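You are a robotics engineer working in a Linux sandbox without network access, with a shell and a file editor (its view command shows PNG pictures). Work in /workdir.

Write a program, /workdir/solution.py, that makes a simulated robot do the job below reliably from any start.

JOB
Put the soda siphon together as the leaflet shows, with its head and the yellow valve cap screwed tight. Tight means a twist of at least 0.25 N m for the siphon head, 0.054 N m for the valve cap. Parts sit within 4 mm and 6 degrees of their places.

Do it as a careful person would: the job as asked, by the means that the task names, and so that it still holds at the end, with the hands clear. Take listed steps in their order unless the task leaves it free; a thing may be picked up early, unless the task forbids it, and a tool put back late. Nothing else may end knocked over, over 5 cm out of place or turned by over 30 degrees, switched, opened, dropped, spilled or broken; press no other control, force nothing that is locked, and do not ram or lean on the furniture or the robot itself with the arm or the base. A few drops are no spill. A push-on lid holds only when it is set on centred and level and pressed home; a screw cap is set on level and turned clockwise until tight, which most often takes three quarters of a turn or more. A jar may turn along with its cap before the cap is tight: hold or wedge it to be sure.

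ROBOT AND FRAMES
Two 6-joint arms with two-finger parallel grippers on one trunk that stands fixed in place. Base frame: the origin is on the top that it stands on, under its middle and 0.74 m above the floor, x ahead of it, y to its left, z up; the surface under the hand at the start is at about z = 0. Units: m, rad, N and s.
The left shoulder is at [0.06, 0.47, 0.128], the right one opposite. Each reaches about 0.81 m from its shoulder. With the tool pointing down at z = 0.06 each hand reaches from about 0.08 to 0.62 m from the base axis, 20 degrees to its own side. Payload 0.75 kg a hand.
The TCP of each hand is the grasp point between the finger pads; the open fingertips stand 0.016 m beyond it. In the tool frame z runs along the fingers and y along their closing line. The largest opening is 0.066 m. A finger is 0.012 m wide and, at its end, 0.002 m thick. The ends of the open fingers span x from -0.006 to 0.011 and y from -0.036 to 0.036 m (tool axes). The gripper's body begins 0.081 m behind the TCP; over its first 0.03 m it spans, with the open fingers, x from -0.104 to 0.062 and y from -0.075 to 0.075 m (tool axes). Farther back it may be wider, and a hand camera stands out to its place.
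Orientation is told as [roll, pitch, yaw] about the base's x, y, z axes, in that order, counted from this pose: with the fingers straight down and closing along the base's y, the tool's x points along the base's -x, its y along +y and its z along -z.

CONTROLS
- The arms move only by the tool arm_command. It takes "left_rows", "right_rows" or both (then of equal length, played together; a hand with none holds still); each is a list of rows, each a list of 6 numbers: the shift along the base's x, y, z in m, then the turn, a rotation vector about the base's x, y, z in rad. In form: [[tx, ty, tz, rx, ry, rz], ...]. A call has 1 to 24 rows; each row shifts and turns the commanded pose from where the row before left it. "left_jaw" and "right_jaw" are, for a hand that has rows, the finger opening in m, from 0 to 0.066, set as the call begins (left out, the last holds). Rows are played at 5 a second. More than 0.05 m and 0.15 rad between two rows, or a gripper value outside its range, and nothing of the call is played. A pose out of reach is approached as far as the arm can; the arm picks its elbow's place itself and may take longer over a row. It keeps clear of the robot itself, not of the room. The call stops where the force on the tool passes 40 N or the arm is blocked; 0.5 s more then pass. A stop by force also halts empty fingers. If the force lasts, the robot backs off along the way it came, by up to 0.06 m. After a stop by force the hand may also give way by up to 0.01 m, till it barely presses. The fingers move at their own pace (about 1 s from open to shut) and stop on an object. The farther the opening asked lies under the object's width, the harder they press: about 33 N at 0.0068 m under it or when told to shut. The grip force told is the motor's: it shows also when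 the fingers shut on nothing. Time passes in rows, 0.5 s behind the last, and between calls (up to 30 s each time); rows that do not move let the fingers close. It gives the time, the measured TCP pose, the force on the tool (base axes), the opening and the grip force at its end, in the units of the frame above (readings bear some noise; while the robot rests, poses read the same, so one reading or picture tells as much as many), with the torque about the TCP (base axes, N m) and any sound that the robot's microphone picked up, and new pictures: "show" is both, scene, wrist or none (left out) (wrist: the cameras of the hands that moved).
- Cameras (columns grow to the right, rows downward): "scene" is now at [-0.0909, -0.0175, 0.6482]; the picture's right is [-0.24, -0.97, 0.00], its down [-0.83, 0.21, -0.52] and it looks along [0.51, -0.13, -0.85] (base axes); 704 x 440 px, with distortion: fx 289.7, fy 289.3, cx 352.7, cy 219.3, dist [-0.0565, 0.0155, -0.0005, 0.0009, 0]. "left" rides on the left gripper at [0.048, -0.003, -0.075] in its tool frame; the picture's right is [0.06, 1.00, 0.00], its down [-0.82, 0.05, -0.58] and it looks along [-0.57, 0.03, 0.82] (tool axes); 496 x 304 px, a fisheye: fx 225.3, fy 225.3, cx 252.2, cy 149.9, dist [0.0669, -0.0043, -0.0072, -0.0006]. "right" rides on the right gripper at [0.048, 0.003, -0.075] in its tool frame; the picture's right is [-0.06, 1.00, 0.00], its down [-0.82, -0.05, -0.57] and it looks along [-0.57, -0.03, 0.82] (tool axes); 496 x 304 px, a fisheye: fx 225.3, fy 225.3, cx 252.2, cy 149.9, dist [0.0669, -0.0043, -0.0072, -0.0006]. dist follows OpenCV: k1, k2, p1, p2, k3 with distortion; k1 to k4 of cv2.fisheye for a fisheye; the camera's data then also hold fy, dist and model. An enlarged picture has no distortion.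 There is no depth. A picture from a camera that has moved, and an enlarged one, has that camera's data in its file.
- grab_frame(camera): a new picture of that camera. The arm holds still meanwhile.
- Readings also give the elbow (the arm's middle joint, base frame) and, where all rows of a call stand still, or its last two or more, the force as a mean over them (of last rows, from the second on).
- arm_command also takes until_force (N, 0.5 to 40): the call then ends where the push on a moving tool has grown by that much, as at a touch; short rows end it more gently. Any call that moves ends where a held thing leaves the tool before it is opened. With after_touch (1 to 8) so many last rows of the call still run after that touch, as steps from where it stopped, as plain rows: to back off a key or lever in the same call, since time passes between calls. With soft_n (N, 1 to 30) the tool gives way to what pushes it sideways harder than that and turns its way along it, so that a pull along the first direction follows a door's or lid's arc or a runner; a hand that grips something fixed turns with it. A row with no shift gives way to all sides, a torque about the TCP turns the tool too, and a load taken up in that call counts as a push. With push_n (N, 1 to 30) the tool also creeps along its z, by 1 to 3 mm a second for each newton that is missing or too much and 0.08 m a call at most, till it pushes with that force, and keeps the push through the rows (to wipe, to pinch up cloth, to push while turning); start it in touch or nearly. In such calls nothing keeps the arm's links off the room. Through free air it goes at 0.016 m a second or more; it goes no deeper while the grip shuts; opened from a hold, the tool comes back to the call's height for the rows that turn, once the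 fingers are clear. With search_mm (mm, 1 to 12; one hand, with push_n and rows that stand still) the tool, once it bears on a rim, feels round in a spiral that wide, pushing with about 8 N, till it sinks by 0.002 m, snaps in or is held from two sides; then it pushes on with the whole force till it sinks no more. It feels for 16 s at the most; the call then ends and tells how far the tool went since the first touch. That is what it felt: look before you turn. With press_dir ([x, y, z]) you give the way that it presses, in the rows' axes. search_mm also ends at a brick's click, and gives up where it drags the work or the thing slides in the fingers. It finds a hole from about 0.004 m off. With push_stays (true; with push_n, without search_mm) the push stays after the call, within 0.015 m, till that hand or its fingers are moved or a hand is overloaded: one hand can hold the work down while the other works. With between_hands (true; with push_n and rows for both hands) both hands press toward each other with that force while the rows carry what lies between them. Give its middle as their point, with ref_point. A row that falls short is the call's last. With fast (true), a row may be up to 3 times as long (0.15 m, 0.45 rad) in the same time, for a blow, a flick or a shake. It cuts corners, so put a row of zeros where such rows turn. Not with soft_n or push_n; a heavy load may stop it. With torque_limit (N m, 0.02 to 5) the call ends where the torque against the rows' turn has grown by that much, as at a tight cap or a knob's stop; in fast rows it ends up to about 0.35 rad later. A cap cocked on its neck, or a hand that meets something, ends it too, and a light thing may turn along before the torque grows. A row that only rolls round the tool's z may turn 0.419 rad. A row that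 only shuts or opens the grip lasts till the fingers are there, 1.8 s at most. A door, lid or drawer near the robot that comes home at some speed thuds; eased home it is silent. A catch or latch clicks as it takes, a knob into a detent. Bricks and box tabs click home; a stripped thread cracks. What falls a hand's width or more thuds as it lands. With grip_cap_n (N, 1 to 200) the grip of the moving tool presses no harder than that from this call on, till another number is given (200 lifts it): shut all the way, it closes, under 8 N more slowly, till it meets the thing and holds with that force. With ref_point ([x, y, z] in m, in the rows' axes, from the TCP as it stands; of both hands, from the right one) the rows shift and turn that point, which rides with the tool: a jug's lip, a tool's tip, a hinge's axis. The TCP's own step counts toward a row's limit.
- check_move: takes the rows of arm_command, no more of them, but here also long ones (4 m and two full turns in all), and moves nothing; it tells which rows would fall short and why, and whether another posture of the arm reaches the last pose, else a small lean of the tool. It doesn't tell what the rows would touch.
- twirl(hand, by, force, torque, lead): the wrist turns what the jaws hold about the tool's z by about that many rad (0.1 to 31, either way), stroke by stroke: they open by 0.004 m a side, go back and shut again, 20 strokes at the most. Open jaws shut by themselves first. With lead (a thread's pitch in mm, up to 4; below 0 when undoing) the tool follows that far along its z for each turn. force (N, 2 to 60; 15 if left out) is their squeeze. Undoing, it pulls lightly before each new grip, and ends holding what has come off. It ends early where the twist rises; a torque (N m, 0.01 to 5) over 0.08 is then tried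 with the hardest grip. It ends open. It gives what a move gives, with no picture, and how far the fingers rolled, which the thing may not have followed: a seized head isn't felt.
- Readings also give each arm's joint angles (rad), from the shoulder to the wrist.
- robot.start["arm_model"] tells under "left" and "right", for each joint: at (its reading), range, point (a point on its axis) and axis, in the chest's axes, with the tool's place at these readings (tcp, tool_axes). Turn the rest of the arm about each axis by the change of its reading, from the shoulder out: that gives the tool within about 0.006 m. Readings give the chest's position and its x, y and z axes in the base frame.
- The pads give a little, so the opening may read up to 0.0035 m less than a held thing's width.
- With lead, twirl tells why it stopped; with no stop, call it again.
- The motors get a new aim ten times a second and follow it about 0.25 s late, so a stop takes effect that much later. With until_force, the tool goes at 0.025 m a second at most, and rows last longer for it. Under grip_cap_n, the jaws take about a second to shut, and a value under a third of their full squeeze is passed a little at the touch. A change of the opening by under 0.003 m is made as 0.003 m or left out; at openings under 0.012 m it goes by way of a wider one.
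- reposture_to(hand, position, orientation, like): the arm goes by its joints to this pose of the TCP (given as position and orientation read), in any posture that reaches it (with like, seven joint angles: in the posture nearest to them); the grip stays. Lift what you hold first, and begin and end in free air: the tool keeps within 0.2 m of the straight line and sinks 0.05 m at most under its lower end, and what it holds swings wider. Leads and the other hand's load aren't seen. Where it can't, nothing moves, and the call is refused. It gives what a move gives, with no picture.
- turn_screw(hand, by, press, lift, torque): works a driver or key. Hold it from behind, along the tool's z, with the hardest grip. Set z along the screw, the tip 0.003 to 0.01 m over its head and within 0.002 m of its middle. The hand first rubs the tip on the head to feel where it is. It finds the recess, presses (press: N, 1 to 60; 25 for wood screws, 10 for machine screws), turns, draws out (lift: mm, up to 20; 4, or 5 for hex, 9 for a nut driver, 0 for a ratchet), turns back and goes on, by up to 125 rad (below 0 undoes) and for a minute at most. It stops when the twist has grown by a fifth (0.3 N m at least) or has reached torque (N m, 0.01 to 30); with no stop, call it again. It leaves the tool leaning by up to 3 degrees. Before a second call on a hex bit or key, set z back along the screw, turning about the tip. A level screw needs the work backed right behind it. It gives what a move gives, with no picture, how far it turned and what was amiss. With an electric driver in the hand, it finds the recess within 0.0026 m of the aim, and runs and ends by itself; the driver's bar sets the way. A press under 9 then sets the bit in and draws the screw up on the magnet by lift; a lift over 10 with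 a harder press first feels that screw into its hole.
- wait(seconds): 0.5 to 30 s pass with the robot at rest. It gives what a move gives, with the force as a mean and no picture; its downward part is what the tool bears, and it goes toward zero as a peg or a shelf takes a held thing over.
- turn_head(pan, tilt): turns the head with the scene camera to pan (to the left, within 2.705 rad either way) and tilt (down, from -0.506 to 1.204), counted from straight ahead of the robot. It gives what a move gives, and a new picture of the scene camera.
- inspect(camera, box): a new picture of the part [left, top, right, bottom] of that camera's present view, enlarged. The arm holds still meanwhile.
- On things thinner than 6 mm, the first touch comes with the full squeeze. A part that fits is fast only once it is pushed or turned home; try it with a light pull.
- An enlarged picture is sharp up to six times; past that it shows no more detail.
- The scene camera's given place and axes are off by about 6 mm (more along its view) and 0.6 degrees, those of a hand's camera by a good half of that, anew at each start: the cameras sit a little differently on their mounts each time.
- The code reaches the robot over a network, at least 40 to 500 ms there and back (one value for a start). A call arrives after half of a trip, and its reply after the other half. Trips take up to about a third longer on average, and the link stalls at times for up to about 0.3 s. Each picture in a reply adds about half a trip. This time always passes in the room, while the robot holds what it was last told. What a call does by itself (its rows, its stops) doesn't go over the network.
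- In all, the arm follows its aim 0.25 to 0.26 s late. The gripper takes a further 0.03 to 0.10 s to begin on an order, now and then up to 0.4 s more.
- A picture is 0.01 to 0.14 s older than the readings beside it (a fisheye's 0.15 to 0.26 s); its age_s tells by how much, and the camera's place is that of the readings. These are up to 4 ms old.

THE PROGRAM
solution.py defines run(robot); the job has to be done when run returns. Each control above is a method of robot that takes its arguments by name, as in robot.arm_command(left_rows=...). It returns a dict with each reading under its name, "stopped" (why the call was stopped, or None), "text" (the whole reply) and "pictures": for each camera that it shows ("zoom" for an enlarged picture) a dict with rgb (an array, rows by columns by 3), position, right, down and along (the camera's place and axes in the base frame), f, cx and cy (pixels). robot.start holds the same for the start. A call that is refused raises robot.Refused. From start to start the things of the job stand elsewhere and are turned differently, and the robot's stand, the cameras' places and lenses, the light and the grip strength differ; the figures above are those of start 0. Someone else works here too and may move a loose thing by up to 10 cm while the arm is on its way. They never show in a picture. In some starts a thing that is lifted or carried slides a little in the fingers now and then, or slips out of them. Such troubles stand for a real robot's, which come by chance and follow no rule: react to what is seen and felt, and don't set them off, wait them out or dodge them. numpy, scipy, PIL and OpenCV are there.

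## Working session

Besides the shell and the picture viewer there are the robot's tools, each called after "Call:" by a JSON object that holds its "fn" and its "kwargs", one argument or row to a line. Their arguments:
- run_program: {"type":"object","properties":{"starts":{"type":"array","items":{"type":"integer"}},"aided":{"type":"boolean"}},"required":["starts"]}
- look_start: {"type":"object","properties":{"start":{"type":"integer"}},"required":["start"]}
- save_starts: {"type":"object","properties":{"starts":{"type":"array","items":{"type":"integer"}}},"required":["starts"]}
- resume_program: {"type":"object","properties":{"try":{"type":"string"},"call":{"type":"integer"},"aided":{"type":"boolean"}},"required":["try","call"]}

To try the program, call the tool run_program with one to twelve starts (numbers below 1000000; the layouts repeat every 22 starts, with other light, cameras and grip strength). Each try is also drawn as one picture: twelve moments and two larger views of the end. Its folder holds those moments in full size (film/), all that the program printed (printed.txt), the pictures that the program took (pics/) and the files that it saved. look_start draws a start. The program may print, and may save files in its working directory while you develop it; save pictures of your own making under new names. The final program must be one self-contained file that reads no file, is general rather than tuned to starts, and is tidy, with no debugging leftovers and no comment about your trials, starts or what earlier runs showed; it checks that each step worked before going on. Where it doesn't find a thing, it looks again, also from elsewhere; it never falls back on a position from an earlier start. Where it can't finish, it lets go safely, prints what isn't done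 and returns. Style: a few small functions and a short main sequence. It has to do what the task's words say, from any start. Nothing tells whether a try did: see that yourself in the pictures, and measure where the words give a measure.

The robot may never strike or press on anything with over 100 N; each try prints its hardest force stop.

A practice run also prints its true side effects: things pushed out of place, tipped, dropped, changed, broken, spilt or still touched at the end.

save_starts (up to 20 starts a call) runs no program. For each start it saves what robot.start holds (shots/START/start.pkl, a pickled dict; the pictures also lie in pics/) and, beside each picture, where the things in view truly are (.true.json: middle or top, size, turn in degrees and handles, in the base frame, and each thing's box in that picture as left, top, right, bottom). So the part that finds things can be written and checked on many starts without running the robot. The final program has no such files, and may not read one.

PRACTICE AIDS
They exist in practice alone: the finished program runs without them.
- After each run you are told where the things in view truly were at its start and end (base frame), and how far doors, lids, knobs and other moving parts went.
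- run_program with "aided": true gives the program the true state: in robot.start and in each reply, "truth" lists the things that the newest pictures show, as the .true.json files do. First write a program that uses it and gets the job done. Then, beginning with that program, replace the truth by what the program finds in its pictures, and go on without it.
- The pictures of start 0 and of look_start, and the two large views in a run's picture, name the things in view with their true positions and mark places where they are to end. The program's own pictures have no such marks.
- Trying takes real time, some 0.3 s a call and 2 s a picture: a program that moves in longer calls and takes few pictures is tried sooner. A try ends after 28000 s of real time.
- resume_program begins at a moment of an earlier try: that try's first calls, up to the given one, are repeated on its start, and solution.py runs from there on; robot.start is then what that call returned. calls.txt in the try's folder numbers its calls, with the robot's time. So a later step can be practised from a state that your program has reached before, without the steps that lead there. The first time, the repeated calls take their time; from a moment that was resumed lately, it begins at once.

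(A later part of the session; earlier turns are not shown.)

```bash
cd /workdir && cat src/d_cell.py
```

```text
# ---------------------------------------------------------------- the things of the job

def column(heights, radius):
    return [(0, 0, z, radius) for z in heights]


SPOUT = (-21, 0, 46.8), (-36, 0, 48.8), (-43, 0, 47), (-48.2, 0, 40.3), (-54, 0, 26)

# What a thing is like. Lengths are in its own frame, whose origin is the middle of the face that it sits on.
#   shape, balls: its outline, and balls (mm) that cover it
#   level, sunk, slot: the height of its origin as it stands ready, the height under which the drying block hides it,
#       and its place along that block
#   falls, rests: how else it may come to lie, as its tilt and its roll about its own axis (degrees),
#       and the tilts in which it may be put down
#   tint, mark: its colour, and the height and radius of the patch that shows it
#   pad, hold, width, force, tilts: the point of the tool that takes it, at what height, how wide it is there,
#       how hard it may be squeezed, and the tilts of the tool that suit
#   flank, holds: the height at which it is taken when it lies, and the heights that serve only to put it down again
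#   seat, entry, lifts: the height of its place in the siphon, how far over that it first meets the part below,
#       and the heights over that place by which it is lowered
#   pitch, tight, ample: for a threaded part, its thread's pitch, the twist as read (the wrist's friction included)
#       at which it is tight, and the one that it is turned to as long as the fingers hold
KINDS = {
    'bottle': dict(
        shape=Shape([(0, 0), (46, 0, 'cs'), (46, 15, 'cs'), (46, 134.5, 's'), (42, 146, 's'), (35.3, 154, 's'),
                     (22, 172, 's'), (18.6, 180, 's'), (18.5, 186, 'cs'), (18.5, 209), (19, 209, 's'), (19, 220),
                     (18, 222, 'c'), (15, 222, 'c'), (13.5, 220.5, 'c'), (13.5, 170), (0, 170)]),
        balls=column((12, 40, 68, 96, 122), 49) + column((160,), 32) + column((190, 210), 20),
        tint=(-1, 0, 1), mark=(0.11, 0.045), pad=(0, 0, 0.006), hold=0.186, width=0.037, tilts=(-1.57, -1.65, -1.5)),
    'neck sleeve': dict(
        shape=Shape([(9.4, -48), (9.4, -50, 'c'), (11.8, -50), (12.8, -49, 'cs'), (12.8, 0), (17.5, 0, 'cs'), (17.5, 5, 'c'),
                     (10.6, 5, 'c'), (9.4, 3.8, 'c'), (9.4, -50)]),
        balls=column((-5,), 18) + column((-35,), 15), level=0.056, sunk=-0.022, slot=0.07,
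        falls=[(84.5, 0), (0, 0), (180, 0)], rests=(84.5, 0), tint=(-0.5, 0, 1), mark=(0.005, 0.0175),
        pad=(0.002, 0, 0.009), hold=0.0025, width=0.035, flank=-0.018, holds=(-0.0225, -0.01, -0.04),
        tilts=(0.6, 0.5, 0.7, 0.8, 0.9), seat=0.222, entry=0.05, lifts=(0.038, 0.007)),
    'sealing ring': dict(
        shape=Shape([(4.7, 0), (4.7, -6, 'c'), (8.7, -6, 'c'), (8.7, 0), (17.5, 0, 'cs'), (17.5, 8, 'c'), (6.2, 8, 'c'),
                     (4.7, 6.5, 'c'), (4.7, 0)]),
        balls=column((4,), 18), level=0.034, sunk=0., slot=0., falls=[(0, 0), (180, 0), (90, 0), (40, 0), (140, 0)], rests=(0, 90),
        tint=(1, -1, 0), mark=(0.008, 0.0175), pad=(0.005, 0, 0.012), hold=0.007, width=0.034, force=8, holds=(0.003,),
        tilts=(0.5, 0.6, 0.7, 0.8), seat=0.227, entry=0.006, lifts=(0.002,)),
    'riser tube': dict(
        shape=Shape([(0, -190.5), (4, -190.5, 'cs'), (4, 0), (9, 0, 'cs'), (8.9, 13.5, 'c'), (2.5, 13.5, 'c'), (0, 13.5)]),
        balls=column(range(5, -190, -21), 10), level=0.1965, sunk=-0.1625, slot=-0.07,
        falls=[(88.5, 0), (80, 0), (101, 0), (113, 0)], rests=(88.5,), tint=(-0.6, 0, 1), mark=(0.011, 0.009),
        pad=(0.002, 0, 0.009), hold=0.007, width=0.018, holds=(-0.07, -0.02, -0.12, -0.17),
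        tilts=(0.9, 1.0, 1.1, 1.2, 1.3, 0.8, 0.7), seat=0.235, entry=0.1905, lifts=(0.178, 0.11, 0.04, 0.007)),
    'siphon head': dict(
        shape=Shape([(19.5, 0), (24.8, 0, 'cs'), (24.8, 29.2, 'c'), (21.5, 29.2, 'cs'), (21.5, 45, 'c'), (20.1, 52, 'o'),
                     (10.9, 60, 'c'), (4.9, 60, 's'), (4.9, 69.8), (3.9, 71, 'c'), (0, 71), (0, 42), (19.5, 42)],
                    bars=[*([(start, end, 5.4)] for start, end in zip(SPOUT, SPOUT[1:])),
                          [((21, y, z), (51, y, z2), 1.2) for y in (-5.7, 5.7) for z, z2 in ((47.5, 38.6), (51.7, 44))]]),
        balls=column((22, 50), 25) + [(42, 0, 46, 16), (-46, 0, 36, 18)],
        falls=[*product([102], (78, 94, 110, -78, -94, -110)), *product([130], (90, 112, -90, -112)), (52, 0), (151, 0), (155, 180)],
        rests=(0, 102), tint=(-1, 0, 0.7), mark=(0.035, 0.025), hold=0.014, width=0.0496, flank=0.021,
        holds=(0.022, 0.01, 0.066), tilts=(0., 0.6, 0.9), seat=0.2055, entry=0.044, lifts=(0.036, 0.02, 0.007),
        pitch=0.0025, tight=0.38, ample=0.47),
    'valve cap': dict(
        shape=Shape([(5, 14), (5, 1.2), (6.2, 0, 'c'), (9.85, 0, 'cs'), (9.9, 16.5, 'o'), (9.72, 17.22, 'o'), (9.21, 17.76, 'o'),
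                     (8.4, 18, 'o'), (0, 18), (0, 14), (5, 14)]),
        balls=column((10,), 12), falls=[(90, 0), (180, 0)], rests=(0, 90),
        tint=(0, 0.9, -1), mark=(0.012, 0.009), hold=0.008, width=0.02, force=22, holds=(0.009,),
        tilts=(0., 0.6, 0.9), seat=0.266, entry=0.011, lifts=(0.002,), pitch=0.00125, tight=0.15, ample=0.15)}


class Thing(Body):
    """A thing of the job. It rests with its direction `up` on top, or rides on a parent (a hand or the bottle).
    `held` is the height at which a hand has it or is about to take it, `chances` the setbacks that this grip may
    still have; `wound` tells that it was felt to be tight."""

    level, up, falls, pad, force, holds, held, pitch = 0., Z, (), (0, 0, 0.012), 200, (), 0., 0.
    pose, parent, local, chances, detours = None, None, None, 0, 0
    tracked = handled = wound = fitted = False

    def __init__(self, name):
        vars(self).update(KINDS[name], name=name)
        self.opening, self.flank = min(OPEN, self.width + 0.031), KINDS[name].get('flank', self.hold)

    def put(self, pose, parent=None):
        """Takes it to be at that pose, or to be lost, and to ride on that parent."""
        self.pose, self.parent, self.local, self.tracked = pose, parent, parent and parent.pose.inv() @ pose, False

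    def follow(self):
        if self.parent:
            self.pose = self.parent.pose @ self.local

    def upright(self, position, up=Z):
        return Pose(self.pose.moved(turn=arc(self.pose.R @ up, Z)).R, position)

    def is_loose(self):
        """Whether it is neither in the drying block, nor in a hand, nor on the bottle."""
        return self.sunk == -1 and not self.parent

    def is_built_in(self):
        return self.fitted or self.name == 'bottle'

    def depth(self, up):
        """How far it reaches under its origin with that direction of its own on top."""
        return np.max(self.shape.corners @ [norm(up[:2]), -up[2]])

    def unrest(self, cosines):
        """How far each of the tilts with these cosines is from the nearest one in which it may be put down."""
        return np.abs(np.subtract.outer(np.arccos(0.999*cosines), np.radians(self.rests))).min(-1)

    def settle(self):
        """Sets it down on what it rests on, unless it may still be on its way."""
        if self.fitted or not self.parent:
            self.put(self.upright([*self.pose.p[:2], self.level], self.up), self.parent)

    def prior(self):
        """The covariance of its pose, in its own axes, before it is looked at."""
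        aside, fallen = MM if self.fitted else 6*MM, not self.fitted and (self.handled or self.up[2] < 0.99)
        sink, lean = (1.2*MM, 0.03) if fallen else (0.3*MM, 0.005)
        play = self.play([aside, aside, sink], lean, 0.3) + spread(0, 0.3*norm(self.up[:2])*Z)
        axes = np.kron(np.eye(2), self.pose.R)
        return axes.T @ (self.play(3*MM, 0.04, 0.12) if self.parent and not self.fitted else play) @ axes

    def twins(self, fallen):
        """Twins that stand as it stood at first, or that have fallen, in every turn, with their marks over the origin."""
        for tilt, roll in self.falls if fallen else [(0, 0)]:
            for spin in SPINS[:1 if self.shape.round and not tilt % 180 else None]:
                twin, R = copy(self), Rotation.from_euler('ZYZ', [spin, *np.radians([tilt, roll])]).as_matrix()
                twin.up, twin.sunk = R[2], -1. if fallen else KINDS[self.name].get('sunk', -1.)
                twin.level = self.depth(R[2]) if fallen else KINDS[self.name].get('level', 0.)
                yield twin.at(Pose(R, [*-self.mark[0]*R[:2, 2], twin.level]))


# ---------------------------------------------------------------- keeping track

SCENE_DOUBT, JOINT_DOUBT = spread(0.006, 0.01), np.diag(np.array([0.015, 0.03, 0.03, 0.04, 0.05, 0.04])**2)


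class Tracker:
    """A Kalman filter over the scene camera's pose, the offsets of the arms' joints and each thing's pose on its parent."""

    def __init__(self, scene, arms, things):
        self.scene, self.arms, self.things = scene, arms, things
        self.slots = {item: slice(6*i, 6*i + 6) for i, item in enumerate([scene, *arms, *things])}
        self.covariance = block_diag(SCENE_DOUBT, JOINT_DOUBT, JOINT_DOUBT, *np.zeros((len(things), 6, 6)))

    def loosen(self, item, covariance):
        self.covariance[self.slots[item], self.slots[item]] += covariance

    def age(self, cameras, things, afresh):
        """Allows for what may have shifted since the last look; afresh, for much more."""
        self.loosen(self.scene, SCENE_DOUBT*(0.05 if afresh and self.scene in cameras else 1e-4))
        for arm in self.arms:
            self.loosen(arm, JOINT_DOUBT*(0.3 if afresh and arm.camera in cameras else 3e-4 + 0.05*min(arm.travelled, 4)**0.5))
            arm.travelled = 0.
        for thing in (thing for thing in self.things if thing.pose):
            if not thing.tracked or afresh and thing in things:
                thing.follow()
                thing.settle()
                self.covariance[self.slots[thing]] = self.covariance[:, self.slots[thing]] = 0
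                self.loosen(thing, thing.prior()*(3 if afresh and not thing.fitted else 1))
            elif thing in things:
                self.loosen(thing, thing.prior()*(0.1 if thing.parent else 0.02))
            thing.tracked = True
        self.shift(np.zeros(len(self.covariance)))

    def shift(self, change):
        steps = {item: Pose(rotation(change[slot][3:]), change[slot][:3]) for item, slot in self.slots.items()}
        self.scene.pose = self.scene.pose @ steps[self.scene]
        for arm in self.arms:
            arm.offset = arm.offset + change[self.slots[arm]]
            arm.place()
        for thing in (thing for thing in self.things if thing.pose):
            thing.pose, thing.local = thing.pose @ steps[thing], thing.parent and thing.local @ steps[thing]
            thing.follow()

    def sway(self, item, point):
        """How a point that rides on a camera, an arm or a thing shifts and turns as the state changes."""
        rates = self.sway(item.parent, point) if getattr(item, 'parent', None) else np.zeros((6, len(self.covariance)))
        if item in self.arms:
            rates[:, self.slots[item]] = item.jacobian(item.joints, point)
        elif item in self.slots:
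            rates[:, self.slots[item]] = np.kron(np.eye(2), item.pose.R)
            rates[:3, self.slots[item]][:, 3:] = np.cross(item.pose.R.T, point - item.pose.p).T
        return rates

    def doubt(self, item, other, point):
        """How far, at worst, two items may be off against each other at a point."""
        rates = (self.sway(item, point) - self.sway(other, point))[:3]
        return 2.5*np.linalg.eigvalsh(rates @ self.covariance @ rates.T)[-1]**0.5

    def absorb(self, match):
        """Makes all poses agree with a match, unless it is too much at odds with them; gives whether it did."""
        view, thing, change = match.view, match.body, np.zeros(len(self.covariance))
        weights = match.weights/(6 + match.weights.sum()*(0.15*MM/view.scale(thing))**2)
        for _ in range(3):
            rates = view.rates(thing.pose(match.points), match.normals, thing.pose.p)
            rates = rates @ (self.sway(thing, thing.pose.p) - self.sway(view.eye, thing.pose.p))
            news, pull = misfit(match) + rates @ change, self.covariance @ rates.T*weights
            gain = np.linalg.solve(np.eye(len(change)) + pull @ rates, pull)
            self.shift(gain @ news - change)
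            change = gain @ news
        if news*weights @ (news - rates @ change) > 25:
            self.shift(-change)
            return False
        self.covariance -= gain @ rates @ self.covariance
        self.covariance = (self.covariance + self.covariance.T)/2
        return True


# ---------------------------------------------------------------- seeing and moving in the cell

SPINS = np.radians(np.arange(0, 360, 10))
MAST = [(0.01, 0, 0, 0.055), *((0.01 - 0.2*z, 0, z, 0.035) for z in np.arange(0.05, 0.6, 0.05))]
BASE = [(0, 0, 0.09, 0.065), (-0.11, 0, 0, 0.06), *((0.07*np.cos(a), 0.07*np.sin(a), z, 0.045) for a in SPINS[::4] for z in (0, 0.05))]
ROBOT = np.vstack([MAST, *(np.add(BASE, (0.06, y, 0, 0)) for y in (0.47, -0.47))])
LEAFLET = np.array([(0.25 + 0.5*z, y, z, 0.03) for y in np.arange(-0.65, -0.09, 0.05) for z in np.arange(0, 0.26, 0.05)])
TABLE_AND_WALL = (0.2, 0, -1000, 1000), (1000.63, 0, 0, 1000)
BLOCK, BLOCK_SIZE = [*product(np.linspace(-92, 92, 9), (-27, 0, 27), [14], [20])], np.array([0.105, 0.04, 0.034])
BLOCK_HULL = Hull([*product((-102, 102), (-37, 37), (0, 31))])
BENDS = np.sin(np.pi*np.outer(np.linspace(0, 1, 40), range(1, 6)))/np.arange(1, 6)**1.5
ROWS_PER_RAD = np.array([14, 14, 12, 10, 10, 9])


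def squeeze(margin, enough, power=4):
    return np.maximum(1 - margin/enough, 0)**power


def gaps(balls, obstacles):
    """How far each of the balls is from the nearest obstacle."""
    lots = np.array_split(balls[..., :3].reshape(-1, 3), 1 + balls.size//2000)
    nearest = np.concatenate([(cdist(lot, obstacles[:, :3]) - obstacles[:, 3]).min(1) for lot in lots])
    return nearest.reshape(balls.shape[:-1]) - balls[..., 3]


class Cell:
    """The robot and what is known of the things before it."""

    def __init__(self, robot):
        self.robot, self.things = robot, [Thing(name) for name in KINDS]
        self.bottle, self.block, self.dice = self.things[0], Pose(p=-Z), np.random.default_rng(0)
        self.snags, self.dead_ends = [], 0
        self.left, self.right = self.arms = Arm(robot, 'left'), Arm(robot, 'right')
        self.scene = Camera(robot, 'scene', robot.turn_head(pan=0., tilt=1.15)['pictures']['scene'])
        self.cameras = self.left.camera, self.right.camera, self.scene
        self.tracker = Tracker(self.scene, self.arms, self.things)

    def other(self, arm):
        return self.left if arm.side == 'right' else self.right

    def shift_bottle(self, shift):
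        self.bottle.put(self.bottle.pose.moved(shift))
        for thing in self.things:
            thing.follow()

    def place_block(self):
        """Lays the drying block under the parts that stand in it."""
        racked = [thing for thing in self.things if thing.pose and thing.sunk > -1]
        if racked:
            x, y, _ = racked[0].pose.p - racked[-1].pose.p if len(racked) > 1 else self.block.R[:, 0]
            self.block = Pose(rotation(np.arctan2(y, x)*Z), racked[-1].pose.p*[1, 1, 0]) @ Pose(p=-racked[-1].slot*X)

    def subject(self, camera, thing):
        """The thing amid all that may hide it from the camera."""
        others = [(other.parent or other, other) for other in self.things if other is not thing and other.pose]
        others += [(arm, body) for arm in self.arms for body in arm.blockers()[:2 if arm.camera is camera else None]]
        others += [(self, Body(BLOCK_HULL, self.block))]
        group = None if thing.parent in self.arms and thing.parent.camera is camera else thing.parent or thing
        return thing.amid(*([body for owner, body in others if (owner is group) == mate] for mate in (False, True)))

    def observe(self, cameras, things, points, radius, afresh=False):
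        """Looks at the points with each camera, for the things and for what is on the bottle along with that.

        The things that are hardest to mistake come first, and narrow the search for the rest.
        Gives, for each camera that saw any, the set of things that it saw."""
        reply, middle, seen = self.robot.wait(seconds=0.5), np.mean(points, 0), []
        for arm in self.arms:
            arm.read(reply)
        bottle, sleeve, ring, tube, head, cap = self.things
        order = (head, ring, bottle, tube, cap) if ring.parent is bottle else (head, ring, sleeve, bottle, tube, cap)
        things = [thing for thing in order if thing in things or thing.parent in things]
        self.tracker.age(cameras, things, afresh)
        views = [camera.zoom(np.array(points), radius + max(self.reach(camera, thing, middle) for thing in things)) for camera in cameras]
        for thing in things*2:
            matches = [self.sight(view, thing, middle) for view in views if view and (thing, view) not in seen]
            for match in sorted(matches, key=lambda match: -match.score):
                if match.score > LIKELY and self.tracker.absorb(match):
                    seen.append((thing, match.view))
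        return [shown for view in views if (shown := {thing for thing, where in seen if where is view})]

    def reach(self, camera, thing, point):
        return np.clip(self.tracker.doubt(thing, camera, point), 3*MM, 0.028)

    def sight(self, view, thing, point):
        """The best match for a thing that is expected; it counts the less the wider the search had to be."""
        reach = self.reach(view.eye, thing, point)
        match = search(view, self.subject(view.eye, thing), reach, (0.03 + 2.4*reach)*(2 if thing.parent else 1))
        return match._replace(body=thing, score=match.score - 4*reach)

    def grounded(self, twin, ray):
        """Twins slid along a line of sight to rest on the table and, if that line passes over it, on the drying block."""
        for lift in 0, BLOCK_SIZE[2]:
            other = twin.at(twin.pose.moved(ray*(twin.level + lift - twin.pose.p[2])/ray[2]))
            other.level, middle = twin.level + lift, other.pose(np.mean(twin.balls, 0)[2]*MM*Z)
            if not lift or twin.is_loose() and np.all(np.abs(self.block.inv()(middle)[:2]) < BLOCK_SIZE[:2]):
                yield other

    def guesses(self, view, twins, spot):
        """The likeliest ways for any of the twins of a thing to rest around a spot, no two of them much alike."""
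        trials = [(score, twin.at(pose)) for twin in twins
                  for score, pose in scatter(view, twin.at(twin.pose.moved(spot*[1, 1, 0])), 0.035, 0, 2, 4)]
        leaders = []
        for _, twin in sorted(trials, key=lambda trial: -trial[0]):
            if len(leaders) < 7 and all(norm(twin.up - other.up) > 0.05 or norm((twin.pose - other.pose)[3:]) > 2 for other in leaders):
                leaders.append(twin)
        return [guess for twin in leaders for guess in self.grounded(twin, twin.pose(twin.mark[0]*Z) - view.eye.pose.p)]

    def spot(self, camera, twins, screens):
        """The best match for any of the twins of a thing on the patches of its colour."""
        best, thing, (height, radius) = NO_MATCH, twins[0], twins[0].mark
        spots = camera.patches(thing.tint, thing.pose(height*Z)[2], radius)
        for spot in [spot for spot in spots if not camera.screened(spot, screens)][:10]:
            if best.score < 0.6 and (view := camera.zoom(spot - np.outer([-1, 0, 1], max(height - 0.04, 0)*Z), radius + 0.045)):
                for twin in self.guesses(view, twins, spot):
                    if not camera.screened(twin.pose(height*Z), screens):
                        best = richer(best, marked(search(view, twin, 0.015, 0.08), height, radius))
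        return best

    def propped(self, match):
        """From a match that half fits a fallen thing, one in which it leans on something, if that fits much better."""
        if 0.3 < match.score < 0.65:
            other = marked(search(match.view, match.body, 0.015, 0.3), *match.body.mark)
            if other.score > match.score + 0.15:
                other.body.up, other.body.level, other.body.sunk = other.body.pose.R[2], other.body.pose.p[2], -1.
                return other
        return match

    def locate(self, camera, thing):
        """Looks for a thing as it stood at first and, where it may have fallen, lying; gives whether it was found."""
        screens = np.vstack([ROBOT[ROBOT[:, 2] < 0.38], *self.balls_of_things([thing])])*[1, 1, 1, 0.6]
        screens = np.vstack([screens, LEAFLET[LEAFLET[:, 1] < -0.22] + [0.1, 0, 0, 0.006]])
        subject = self.subject(camera, thing)
        best = self.spot(camera, [*subject.twins(False)], screens)
        if thing.falls and (thing.handled or best.score < SURE):
            best = self.propped(richer(best, self.spot(camera, [*subject.twins(True)], screens)))
        if best.score > SURE:
            thing.up, thing.level, thing.sunk = best.body.up, best.body.level, best.body.sunk
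            thing.put(best.body.pose)
            self.tracker.age([], [thing], True)
            self.tracker.absorb(best._replace(body=thing))
        return best.score > SURE

    def balls_of_things(self, ignore):
        return [placed(thing.pose, thing.balls) for thing in self.things if thing.pose and thing not in ignore]

    def clutter(self, ignore):
        """Balls that cover what stands on the table."""
        return np.vstack([ROBOT, LEAFLET, placed(self.block, BLOCK), *self.balls_of_things(ignore)])

    def obstacles(self, arm, ignore=(), with_other=True):
        other = self.other(arm)
        clutter = self.clutter([self.left.load, self.right.load, *ignore])
        return np.vstack([TABLE_AND_WALL, clutter, *other.balls(other.joints[None])[:with_other]])

    def strain(self, arm, postures, obstacles):
        """How near each posture comes to obstacles, to the joints' limits, to a straight wrist and to a wrist
        over the waist, and how high and how near to the table's rear edge it holds a load."""
        upper, fore = postures[:, 1], postures[:, 1] + postures[:, 2]
        out = LINKS[1, 0]*np.cos(upper) + LINKS[1, 2]*np.sin(upper) + LINKS[2, 2]*np.sin(fore)
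        room = np.c_[postures - arm.offset - LIMITS[0], LIMITS[1] - postures + arm.offset, postures[:, 4] - 0.2, 3*(out - 0.06)]
        balls = arm.balls(postures)
        gap, (x, _, z, _) = gaps(balls, obstacles), balls[:, -1].T
        risk = bool(arm.load)*z*(2*z + 8*np.maximum(0.13 - x, 0))
        return (3*squeeze(gap, 0.04) + 1000*np.maximum(-gap, 0)).sum(1) + 3*squeeze(room, 0.2).sum(1) + risk

    def awkward(self, arm, poses, obstacles):
        """How ill each of the tool poses is suited for fine work."""
        q = np.array([arm.solve(pose) for pose in poses])
        wrists, fingers = (np.array([pose.p - back*pose.z for pose in poses]) - arm.shoulder for back in (0.2, 0.02))
        beyond = np.maximum(norm(wrists) - 0.6, 0) + np.maximum(0.147 - norm(fingers[:, :2]), 0)
        bends = 12*squeeze(q[:, 2], 1.2, 2) + 3*squeeze(q[:, 4], 0.6, 2) + 0.02*q[:, 3]**2 + 0.05*(q[:, 3] - arm.q[3])**2
        return self.strain(arm, q, obstacles) + bends + 2000*beyond

    def route(self, arm, end, obstacles):
        """Joint angles on a way to these: the straight one, bent by ever finer trials till it keeps clear."""
        straight, mean, size = np.linspace(arm.joints, end, len(BENDS)), np.zeros((5, 6)), np.full((5, 6), 0.6)
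        for count in [400] + [100]*24:
            bends = self.dice.normal(mean, size, (count, 5, 6))
            bends[0] = mean
            routes = straight + BENDS @ bends
            strains = self.strain(arm, routes.reshape(-1, 6), obstacles).reshape(count, -1)
            costs = ((strains + 0.03)*norm(np.gradient(routes, axis=1)*ROWS_PER_RAD)).sum(1)
            best = bends[np.argsort(costs)[:10]]
            mean, size = best.mean(0), 0.6*size + 0.4*best.std(0)
        return routes[costs.argmin()]

    def travel(self, arm, goal):
        arm.check_reach(goal)
        obstacles = self.obstacles(arm)
        route = self.route(arm, arm.solve(goal), obstacles + [0, 0, 0, 0.008])
        room = gaps(arm.balls(route), obstacles).min(1)
        if room.min() < min(room[0], room[-1], 0.012) - 0.004 or room[-1] < -0.01:
            raise Setback(f'the {arm.side} arm finds no clear way')
        way = np.cumsum(norm(np.diff(route, axis=0, prepend=route[:1])*ROWS_PER_RAD))
        arm.follow(np.transpose([np.interp(eased(way[-1])*way[-1], way, angles) for angles in route.T]))
        if norm(arm.pose.p - goal.p) > 0.02:
            raise Setback(f'the {arm.side} arm does not reach its place')

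    def park(self, arm):
        goal = Pose(tool_axes(0, -0.1), [0.27, 0.45, 0.27] if arm is self.left else [0.22, -0.45, 0.33])
        if norm(arm.pose.p - goal.p) > 0.03:
            self.travel(arm, goal)
```

```bash
cd /workdir && cat src/a_geom.py src/b_vision.py
```

```text
"""Puts a soda siphon together: neck sleeve, sealing ring, riser tube, siphon head, valve cap.

The left hand stacks the three loose parts into the bottle and then holds its neck, while the right hand screws on
the head and the cap. Every pose comes from fitting the outline of a part to the edges in enlarged pictures.
"""
from collections import namedtuple
from copy import copy
from itertools import product

import cv2
import numpy as np
from scipy.linalg import block_diag
from scipy.spatial import ConvexHull
from scipy.spatial.distance import cdist
from scipy.spatial.transform import Rotation

X, Y, Z = np.eye(3)
DOWN = np.diag([-1., 1., -1.])
MM = 1e-3
RAY = np.r_[0.6:12:0.7, 12:60:1.5, 60:250:3]*MM


class Setback(Exception):
    """A step did not work out."""


# ---------------------------------------------------------------- geometry

def norm(v):
    return np.linalg.norm(v, axis=-1)


def unit(v):
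    return v/np.maximum(norm(v), 1e-12)[..., None]


def rotation(vector):
    return cv2.Rodrigues(np.array(vector, float))[0]


def arc(a, b):
    """The shortest turn, as a rotation vector, from direction a to direction b."""
    return unit(np.cross(a, b))*np.arctan2(norm(np.cross(a, b)), a @ b)


def spread(shift, turn):
    return np.diag(np.r_[np.ones(3)*shift, np.ones(3)*turn]**2)


class Pose:
    """A rigid placement: rotation matrix R and position p."""

    def __init__(self, R=np.eye(3), p=np.zeros(3)):
        self.R, self.p, self.z = np.array(R, float), np.array(p, float), np.array(R, float)[:, 2]

    def __call__(self, points):
        return np.asarray(points) @ self.R.T + self.p

    def __matmul__(self, other):
        return Pose(self.R @ other.R, self(other.p))

    def __sub__(self, other):
        return np.r_[self.p - other.p, Rotation.from_matrix(self.R @ other.R.T).as_rotvec()]

    def inv(self):
        return Pose(self.R.T, -self.p @ self.R)

    def moved(self, shift=0., turn=(0, 0, 0)):
        return Pose(rotation(turn) @ self.R, self.p + shift)


def tool_axes(azimuth, tilt):
    """The tool pointing down, raised by tilt toward that azimuth."""
    return rotation(azimuth*Z) @ rotation(-tilt*Y) @ DOWN


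class Shape:
    """A turned outline of (radius, height, marks), in mm, and the bars that stand out from it. A bar is the solid
    around some rods (start, end, radius); a rod without a radius is a mere edge.

    Mark c: a circle shows at that corner. Mark o: it shows only where the surface turns away from the eye.
    Mark s: the stretch that follows shows in silhouette."""

    def __init__(self, outline=(), bars=()):
        self.rods = [(np.multiply(start, MM), np.multiply(end, MM), radius*MM) for bar in bars for start, end, radius in bar]
        self.solids = [Hull([end + (radius - 0.15)*rotation(turn*unit(np.subtract(*ends))) @ Y for *ends, radius in bar
                             for end in ends for turn in np.arange(8)*np.pi/4]) for bar in bars if bar[0][2]]
        self.corners = np.array([corner[:2] for corner in outline]).reshape(-1, 2)*MM
        self.marks = [corner[2:] and corner[2] for corner in outline]
        self.radius, self.height = self.corners.max(0, initial=0)
        self.round, self.section = not bars, np.zeros((2500, 250), np.uint8)
        if outline:
            cv2.fillPoly(self.section, [np.int32((self.corners + [0, 0.25])*5e3*16)], 1, shift=4)
            self.section = cv2.erode(self.section, np.ones((3, 3)))

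    def hides(self, points, eye):
        """Which of the points lie behind the shape, seen from eye."""
        ways, far = unit(eye - points), norm(eye - points)
        hidden = np.any([far < 0, *(solid.hides(points, eye) for solid in self.solids)], axis=0)
        nearest = -(points*ways)[:, :2].sum(1)/np.maximum(norm(ways[:, :2])**2, 1e-9)
        near = np.flatnonzero(norm((points + ways*np.clip(nearest, 0, far)[:, None])[:, :2]) < self.radius)
        x, y, z = (points[near, None] + ways[near, None]*np.minimum(RAY, far[near, None])[..., None]).T
        cells = np.int32(np.clip([(z + 0.25)*5e3 + .5, np.hypot(x, y)*5e3 + .5], 0, [[[2499]], [[249]]]))
        hidden[near] |= self.section[cells[0], cells[1]].any(0)
        return hidden

    def contour(self, eye, gap):
        """Points, about gap apart, and tangents of the edges that show from eye."""
        bearing, far = np.arctan2(eye[1], eye[0]), np.hypot(eye[0], eye[1])
        points, tangents = [], []
        lines = [[start, end] + side*unit(np.cross(end - start, eye - start)) for start, end, radius in self.rods
                 for side in {radius, -radius}]
        for (r0, z0), (r, z), (r2, z2), marks in zip(self.corners, self.corners[1:], self.corners[2:], self.marks[1:]):
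            if 'c' in marks or 'o' in marks:
                a = np.linspace(0, 2*np.pi, int(np.clip(2*np.pi*r/gap, 12, 200)), endpoint=False) + bearing
                out, up = far*np.cos(a - bearing) - r, eye[2] - z
                a = a[((z - z0)*out - (r - r0)*up > 0) != ((z2 - z)*out - (r2 - r)*up > 0)] if 'o' in marks else a
                points.append(np.c_[r*np.cos(a), r*np.sin(a), z + 0*a])
                tangents.append(np.c_[-np.sin(a), np.cos(a), 0*a])
            if 's' in marks and abs(cosine := (r - (r2 - r)*(z - eye[2])/(z2 - z))/far) < 0.98:
                for a in bearing + np.arccos(cosine)*np.array([-1, 1]):
                    lines.append(np.array([[r*np.cos(a), r*np.sin(a), z], [r2*np.cos(a), r2*np.sin(a), z2]]))
        for start, end in lines:
            n = int(np.clip(norm(np.cross(unit(eye - start), end - start))/gap, 1, 120))
            points.append(start + np.outer((np.arange(n) + .5)/n, end - start))
            tangents.append(np.tile(unit(end - start), (n, 1)))
        return np.vstack(points), np.vstack(tangents)


class Hull:
    """The convex solid around points given in mm; it only hides things."""

    def __init__(self, points):
        self.faces = ConvexHull(np.array(points)*MM).equations

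    def hides(self, points, eye):
        start, end = (np.atleast_2d(p) @ self.faces[:, :3].T + self.faces[:, 3] for p in (points, eye))
        crossing = start/(start - end + 1e-15)
        enters, leaves = np.where(start > end, crossing, 0).max(1), np.where(start > end, 1, crossing).min(1)
        return np.maximum(enters, 0) < np.minimum(leaves, 1)


class Body:
    """A shape at a pose. What lies under the height `sunk` of its frame is out of sight; `squash` deforms it."""

    sunk, squash, bystanders, mates, whole = -1., np.eye(3), (), (), False

    def __init__(self, shape, pose):
        self.shape, self.pose = shape, pose

    def at(self, pose):
        twin = copy(self)
        twin.pose = pose
        return twin

    def amid(self, bystanders, mates):
        """A twin that these bodies may hide; the mates go along wherever it is tried."""
        twin = copy(self)
        twin.bystanders, twin.mates = bystanders, [mate.at(self.pose.inv() @ mate.pose) for mate in mates]
        return twin

    def is_built_in(self):
        return False

    def contour(self, eye, gap):
        """Its contour; as a whole, along with those of the mates that it is built together with."""
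        bodies = self.at(Pose()), *(mate for mate in self.mates if self.whole and mate.is_built_in())
        contours = [(body.pose, *body.shape.contour(body.pose.inv()(eye), gap)) for body in bodies]
        return np.hstack([(pose(points), tangents @ pose.R.T) for pose, points, tangents in contours])

    def blockers(self):
        return [self, *self.bystanders, *(mate.at(self.pose @ mate.pose) for mate in self.mates)]

    def play(self, shift, lean, spin):
        """The covariance of its pose. A round body's spin does not show, so that is held fast."""
        covariance, axis = spread(shift, lean), np.r_[0, 0, 0, self.pose.z]
        return covariance + ((1e-3 if self.shape.round else spin)**2 - lean**2)*np.outer(axis, axis)


# ---------------------------------------------------------------- fitting outlines to pictures

Match = namedtuple('Match', 'view body points pixels normals weights score', defaults=[0.])
NO_MATCH = Match(None, None, (), (), (), ())
SURE, LIKELY = 0.5, 0.4  # the least scores for a thing that is searched for, and for one that is expected
TABLE = np.arange(-0.08, 0.64, 0.003), np.arange(-0.55, 0.57, 0.003)


class View:
    """An enlarged picture, taken by the camera `eye`."""

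    def __init__(self, picture, eye):
        self.eye, self.rgb, self.f = eye, picture['rgb'], picture['f']
        self.middle = np.array([picture['cx'], picture['cy']])
        smooth = cv2.GaussianBlur(np.float32(self.rgb), (0, 0), 1.0)
        self.slopes = cv2.Sobel(smooth, -1, 1, 0)/8, cv2.Sobel(smooth, -1, 0, 1)/8
        self.noise = max(0.12, 0.8*np.median(norm(self.slopes[0])))
        self.maps = {shrink: [self.edge_map(angle, shrink) for angle in np.arange(12)*np.pi/12] for shrink in (2, 4)}

    def distinct(self, gx, gy, nx, ny):
        """The slope across a line with the normal (nx, ny), and how clearly (0 to 1) it makes an edge."""
        across = norm(gx*nx + gy*ny)
        excess = np.maximum(across - 2*norm(gy*nx - gx*ny) - self.noise, 0)
        return across, excess/(excess + 3*self.noise)

    def edge_map(self, angle, shrink):
        """How much each pixel of the shrunk picture stands out as an edge with its normal at that angle."""
        half = [cv2.resize(slope, None, fx=.5, fy=.5, interpolation=cv2.INTER_AREA) for slope in self.slopes]
        clear = self.distinct(*half, np.float32(np.cos(angle)), np.float32(np.sin(angle)))[1]
        clear = cv2.resize(clear, None, fx=2/shrink, fy=2/shrink, interpolation=cv2.INTER_AREA)
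        clear = cv2.GaussianBlur(cv2.dilate(clear, np.ones((3, 3)))/2 + clear/2, (0, 0), 0.8)
        return clear - 0.6*cv2.blur(clear, (13, 13))

    def project(self, points):
        local = self.eye.pose.inv()(points)
        return local[..., :2]/np.maximum(local[..., 2:], MM)*self.f + self.middle

    def scale(self, body):
        """The size of a pixel where the body's axis passes the middle of the picture."""
        ray = self.eye.pose.R @ unit(np.r_[np.array(self.rgb.shape[1::-1])/2 - self.middle, self.f])
        axis = body.pose(np.outer(np.linspace(0, body.shape.height, 9), Z)) - self.eye.pose.p
        return max(axis[np.argmax(unit(axis) @ ray)] @ self.eye.pose.z, 0.03)/self.f

    def outline(self, body, margin=4, gap=5):
        """The visible contour points of a body: in its own frame, in pixels, and their normals in the picture."""
        eye = self.eye.pose.p
        points, tangents = body.contour(body.pose.inv()(eye), 0.7*gap*self.scale(body))
        pixels = self.project(body.pose(points @ body.squash))
        normals = unit(self.project(body.pose((points + 1e-5*tangents) @ body.squash)) - pixels)[:, ::-1]*[1, -1]
        inside = np.all((pixels > margin) & (pixels < np.array(self.rgb.shape[1::-1]) - 1 - margin), axis=1)
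        shown = np.flatnonzero(inside & (points[:, 2] >= body.sunk))
        for blocker in body.blockers():
            shown = shown[~blocker.shape.hides((blocker.pose.inv() @ body.pose)(points[shown]), blocker.pose.inv()(eye))]
        shown = shown[np.unique(pixels[shown]//gap @ [1, 1000], return_index=True)[1]]
        return points[shown] @ body.squash, pixels[shown], normals[shown]

    def rates(self, points, normals, pivot):
        """How fast the pixels of points move along their normals as the points shift, and turn about the pivot."""
        local = self.eye.pose.inv()(points)
        rate = np.c_[normals, -(normals*local[:, :2]).sum(1)/local[:, 2]]*self.f/local[:, 2:] @ self.eye.pose.R.T
        return np.c_[rate, np.cross(points - pivot, rate)]

    def match(self, body, reach):
        """Pairs each visible contour point with the likeliest edge within reach (pixels) along its normal."""
        points, pixels, normals = self.outline(body)
        if not len(points):
            return NO_MATCH
        offsets, rows = np.arange(-reach - .5, reach + .6, .5), np.arange(len(points))
        sideways = np.arange(-3, 3.1, 1.5)[:, None]*(normals[:, ::-1]*[-1, 1])[:, None, None]
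        at = np.float32(pixels[:, None, None] + offsets[:, None, None]*normals[:, None, None] + sideways)
        slopes = [cv2.remap(slope, at.reshape(len(at), -1, 2), None, cv2.INTER_LINEAR).reshape(len(at), -1, 5, 3).mean(2)
                  for slope in self.slopes]
        across, clear = self.distinct(*slopes, normals[:, :1, None], normals[:, 1:, None])
        a, b, c = across[:, :-2], across[:, 1:-1], across[:, 2:]
        clear = clear[:, 1:-1]*((b >= a) & (b > c))
        best = np.argmax(clear*np.exp(-(offsets[1:-1]/reach)**2), axis=1)
        fine = np.clip((a - c)[rows, best]/np.minimum(2*(a - 2*b + c)[rows, best], -1e-6), -1, 1)
        found = pixels + (offsets[1:-1][best] + fine/2)[:, None]*normals
        return Match(self, body, points, found, normals, clear[rows, best])


def misfit(match):
    return ((match.pixels - match.view.project(match.body.pose(match.points)))*match.normals).sum(1)


def adjust(matches, mover, expected, covariance, slack=np.inf):
    """Moves the body or the camera of some matches from around its expected pose till they agree."""
    for _ in range(2):
        normal = np.linalg.inv(covariance)
        pull = normal @ (expected - mover.pose)
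        for match in matches:
            error = misfit(match)
            rates = match.view.rates(match.body.pose(match.points), match.normals, mover.pose.p)*(1 if mover is match.body else -1)
            weighted = rates.T*match.weights/(1 + (error/slack)**2)**2/6
            normal, pull = normal + weighted @ rates, pull + weighted @ error
        mover.pose = mover.pose.moved(*np.split(np.linalg.solve(normal, pull), 2))


def fit(view, body, expected, doubt, lean):
    """Draws the body onto the nearest edges and scores that match.

    The score is the share of the contour that lies on an edge, averaged with the share for the way it is least held.
    Marks are lost for a short contour, the more so in a wide search, and for lying far from the expected pose."""
    grain = max(1, 0.22*MM/view.scale(body))
    for reach in np.round(grain*np.array([6, 4, 3, 2, 2])):
        if (match := view.match(body, reach)) is NO_MATCH:
            return match
        adjust([match], body, expected, body.play(doubt, lean, 2*lean), 0.35*reach)
    hits = (np.abs(misfit(match)) < 1.2*grain) & (match.weights > 0.2)
    rates = view.rates(body.pose(match.points), match.normals, body.pose.p)
    floor = np.linalg.inv(spread(MM, 0.02))*20
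    least = np.linalg.eigvals(np.linalg.solve(rates.T @ rates + floor, rates.T*hits @ rates + floor)).real.min()
    away = norm((body.pose(match.points) - expected(match.points)).mean(0))/doubt
    score = (least + hits.mean())/2*min(hits.sum()/(30 + 1500*doubt), 1) - 0.08*away**2
    return match._replace(weights=match.weights*hits, score=score)


def slide(view, pixels, normals, reach, shrink):
    """The shift, of up to reach pixels, at which contour points meet the most edges, and a score for it."""
    k = int(min(reach, 400)/shrink) + 1
    score = np.zeros((2*k + 1, 2*k + 1), np.float32)
    directions = np.int32(np.round(np.arctan2(normals[:, 1], normals[:, 0])*12/np.pi)) % 12
    for (u, v), direction in zip((np.int32((pixels + 0.5)//shrink) - k).tolist(), directions):
        patch = view.maps[shrink][direction][max(v, 0):max(v + 2*k + 1, 0), max(u, 0):max(u + 2*k + 1, 0)]
        score[max(-v, 0):, max(-u, 0):][:patch.shape[0], :patch.shape[1]] += patch
    v, u = np.unravel_index(score.argmax(), score.shape)
    return np.array([u - k, v - k])*shrink, score.max()/max(len(pixels), 20)


def scatter(view, body, doubt, lean, count, shrink):
    """Tries that many depths and leans of a body, each slid across the view; gives scores and poses, best first."""
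    reach = doubt/view.scale(body)
    points, _, normals = view.outline(body, margin=-reach/3, gap=12)
    if len(points) < 8:
        return []
    middle, trials = body.pose(points.mean(0)), []
    for sample in (0.5 + np.outer(np.arange(count), [0.8567, 0.7339, 0.6287, 0.5386])) % 1*2 - 1:
        place = middle + doubt*sample[0]*unit(middle - view.eye.pose.p)
        pose = Pose(rotation(body.pose.R @ (sample[1:]*[1, 1, 0 if body.shape.round else 2])*lean), place) @ body.pose.moved(-middle)
        shift, score = slide(view, view.project(pose(points)), normals, reach, shrink)
        start, end = (unit(np.r_[view.project(place) + s - view.middle, view.f]) @ view.eye.pose.R.T for s in (0, shift))
        trials.append((score, pose.moved((end - start)*norm(place - view.eye.pose.p))))
    return sorted(trials, key=lambda trial: -trial[0])


def better(*matches):
    return max(matches, key=lambda match: match.score)


def richer(*matches):
    """Of matches for a thing in quite different poses, the one that best accounts for the picture's edges."""
    return max(matches, key=lambda match: match.score*np.count_nonzero(match.weights)**0.5)


def marked(match, height, radius):
    """The match, with no higher a score than its contour earns around the mark at that height."""
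    weights = [weight for point, weight in zip(match.points, match.weights) if norm(point - height*Z) < 2*radius]
    return match._replace(score=min(match.score, np.count_nonzero(weights)/max(len(weights), 20)))


def polish(view, body, pose, doubt, lean):
    """Fits the body from the best of some poses close around that one, and again for as long as that gains."""
    best, gain = NO_MATCH, 1.
    while gain > 0.03 and best.score < 0.8 and (near := scatter(view, body.at(pose), doubt/5 + MM, lean/2.5, 40, 2)):
        match = fit(view, body.at(near[0][1]), body.pose, doubt, lean)
        best, gain, pose = better(best, match), match.score - best.score, match.body and match.body.pose
    return best


def search(view, body, doubt, lean):
    """The best match for the body up to doubt (m) and lean (rad) from where it is expected."""
    best, tried, apart, guide = NO_MATCH, [], np.repeat([0.3*doubt, 0.6*lean], 3), copy(body)
    guide.whole = body.is_built_in()
    trials = [pose for _, pose in scatter(view, guide, doubt, lean, int(8000*doubt) + 10, 4 if doubt > 6*MM else 2)]
    for pose in [*trials[:1], body.pose, *trials[1:30]]:
        if len(tried) < 7 and best.score < 0.75 and all(norm((pose - other)/apart) > 1 for other in tried):
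            tried.append(pose)
            best = better(best, polish(view, body, pose, doubt, lean))
    return best


class Camera:
    """One of the robot's cameras, at its best known pose; its parent is the arm that it rides on."""

    def __init__(self, robot, name, picture, parent=None):
        self.robot, self.name, self.lens, self.parent = robot, name, picture, parent
        axes = np.transpose([picture['right'], picture['down'], picture['along']])
        self.pose = Pose(Rotation.from_matrix(axes).as_matrix(), picture['position'])

    def pixels(self, points):
        local, lens = self.pose.inv()(points), self.lens
        angle = np.arctan2(norm(local[:, :2]), local[:, 2])
        radius = angle if lens['model'] == 'fisheye' else np.tan(np.minimum(angle, 1.2))
        radius = radius*(1 + lens['dist'][0]*radius**2 + lens['dist'][1]*radius**4)
        return unit(local[:, :2])*radius[:, None]*lens['f'] + [lens['cx'], lens['cy']]

    def zoom(self, points, radius):
        """An enlarged view of the balls of that radius around those of the points that are in sight, or None."""
        size, pixels = np.array(self.lens['rgb'].shape[1::-1]), self.pixels(points)
        reach = radius*self.lens['f']/norm(points - self.pose.p)[:, None]
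        shown = np.all((pixels > -reach/3) & (pixels < size + reach/3), axis=1)
        if not shown.any():
            return None
        box = np.clip([(pixels - reach)[shown].min(0), (pixels + reach)[shown].max(0)], 0, size)
        return View(self.robot.inspect(camera=self.name, box=np.int32(box).ravel().tolist())['pictures']['zoom'], self)

    def screened(self, point, screens):
        """Whether the line of sight to a point passes through one of the screens (balls)."""
        ray, ways = point - self.pose.p, screens[:, :3] - self.pose.p
        return np.any(norm(ways - np.outer(np.clip(ways @ ray/(ray @ ray), 0, 1), ray)) < screens[:, 3])

    def patches(self, tint, height, radius):
        """Places at that height where a patch of that size has most of the tint, best first.

        The tint weighs the logarithms of red, green and blue."""
        rgb = self.robot.grab_frame(camera=self.name)['pictures'][self.name]['rgb']
        places, cells = np.stack(np.meshgrid(*TABLE, [height]), axis=-1)[:, :, 0], radius/0.003
        pixels = np.float32(self.pixels(places.reshape(-1, 3))).reshape(len(places), -1, 2)
        plan = cv2.remap(np.log(rgb + 12.) @ tint, pixels, None, cv2.INTER_LINEAR, None, cv2.BORDER_REPLICATE)
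        plan = cv2.morphologyEx(plan, cv2.MORPH_TOPHAT, np.ones((int(2.6*cells),)*2))
        rise = cv2.GaussianBlur(plan, (0, 0), 0.7*cells) - cv2.GaussianBlur(plan, (0, 0), 2*cells)
        rise *= np.where((places[..., 0] > 0.25 - height/2) & (places[..., 1] < -0.04), 0.5, 1)  # the leaflet's pictures
        peaks = (rise == cv2.dilate(rise, np.ones((11, 11)))) & (rise > 0.005)
        return places[peaks][np.argsort(-rise[peaks])]
```

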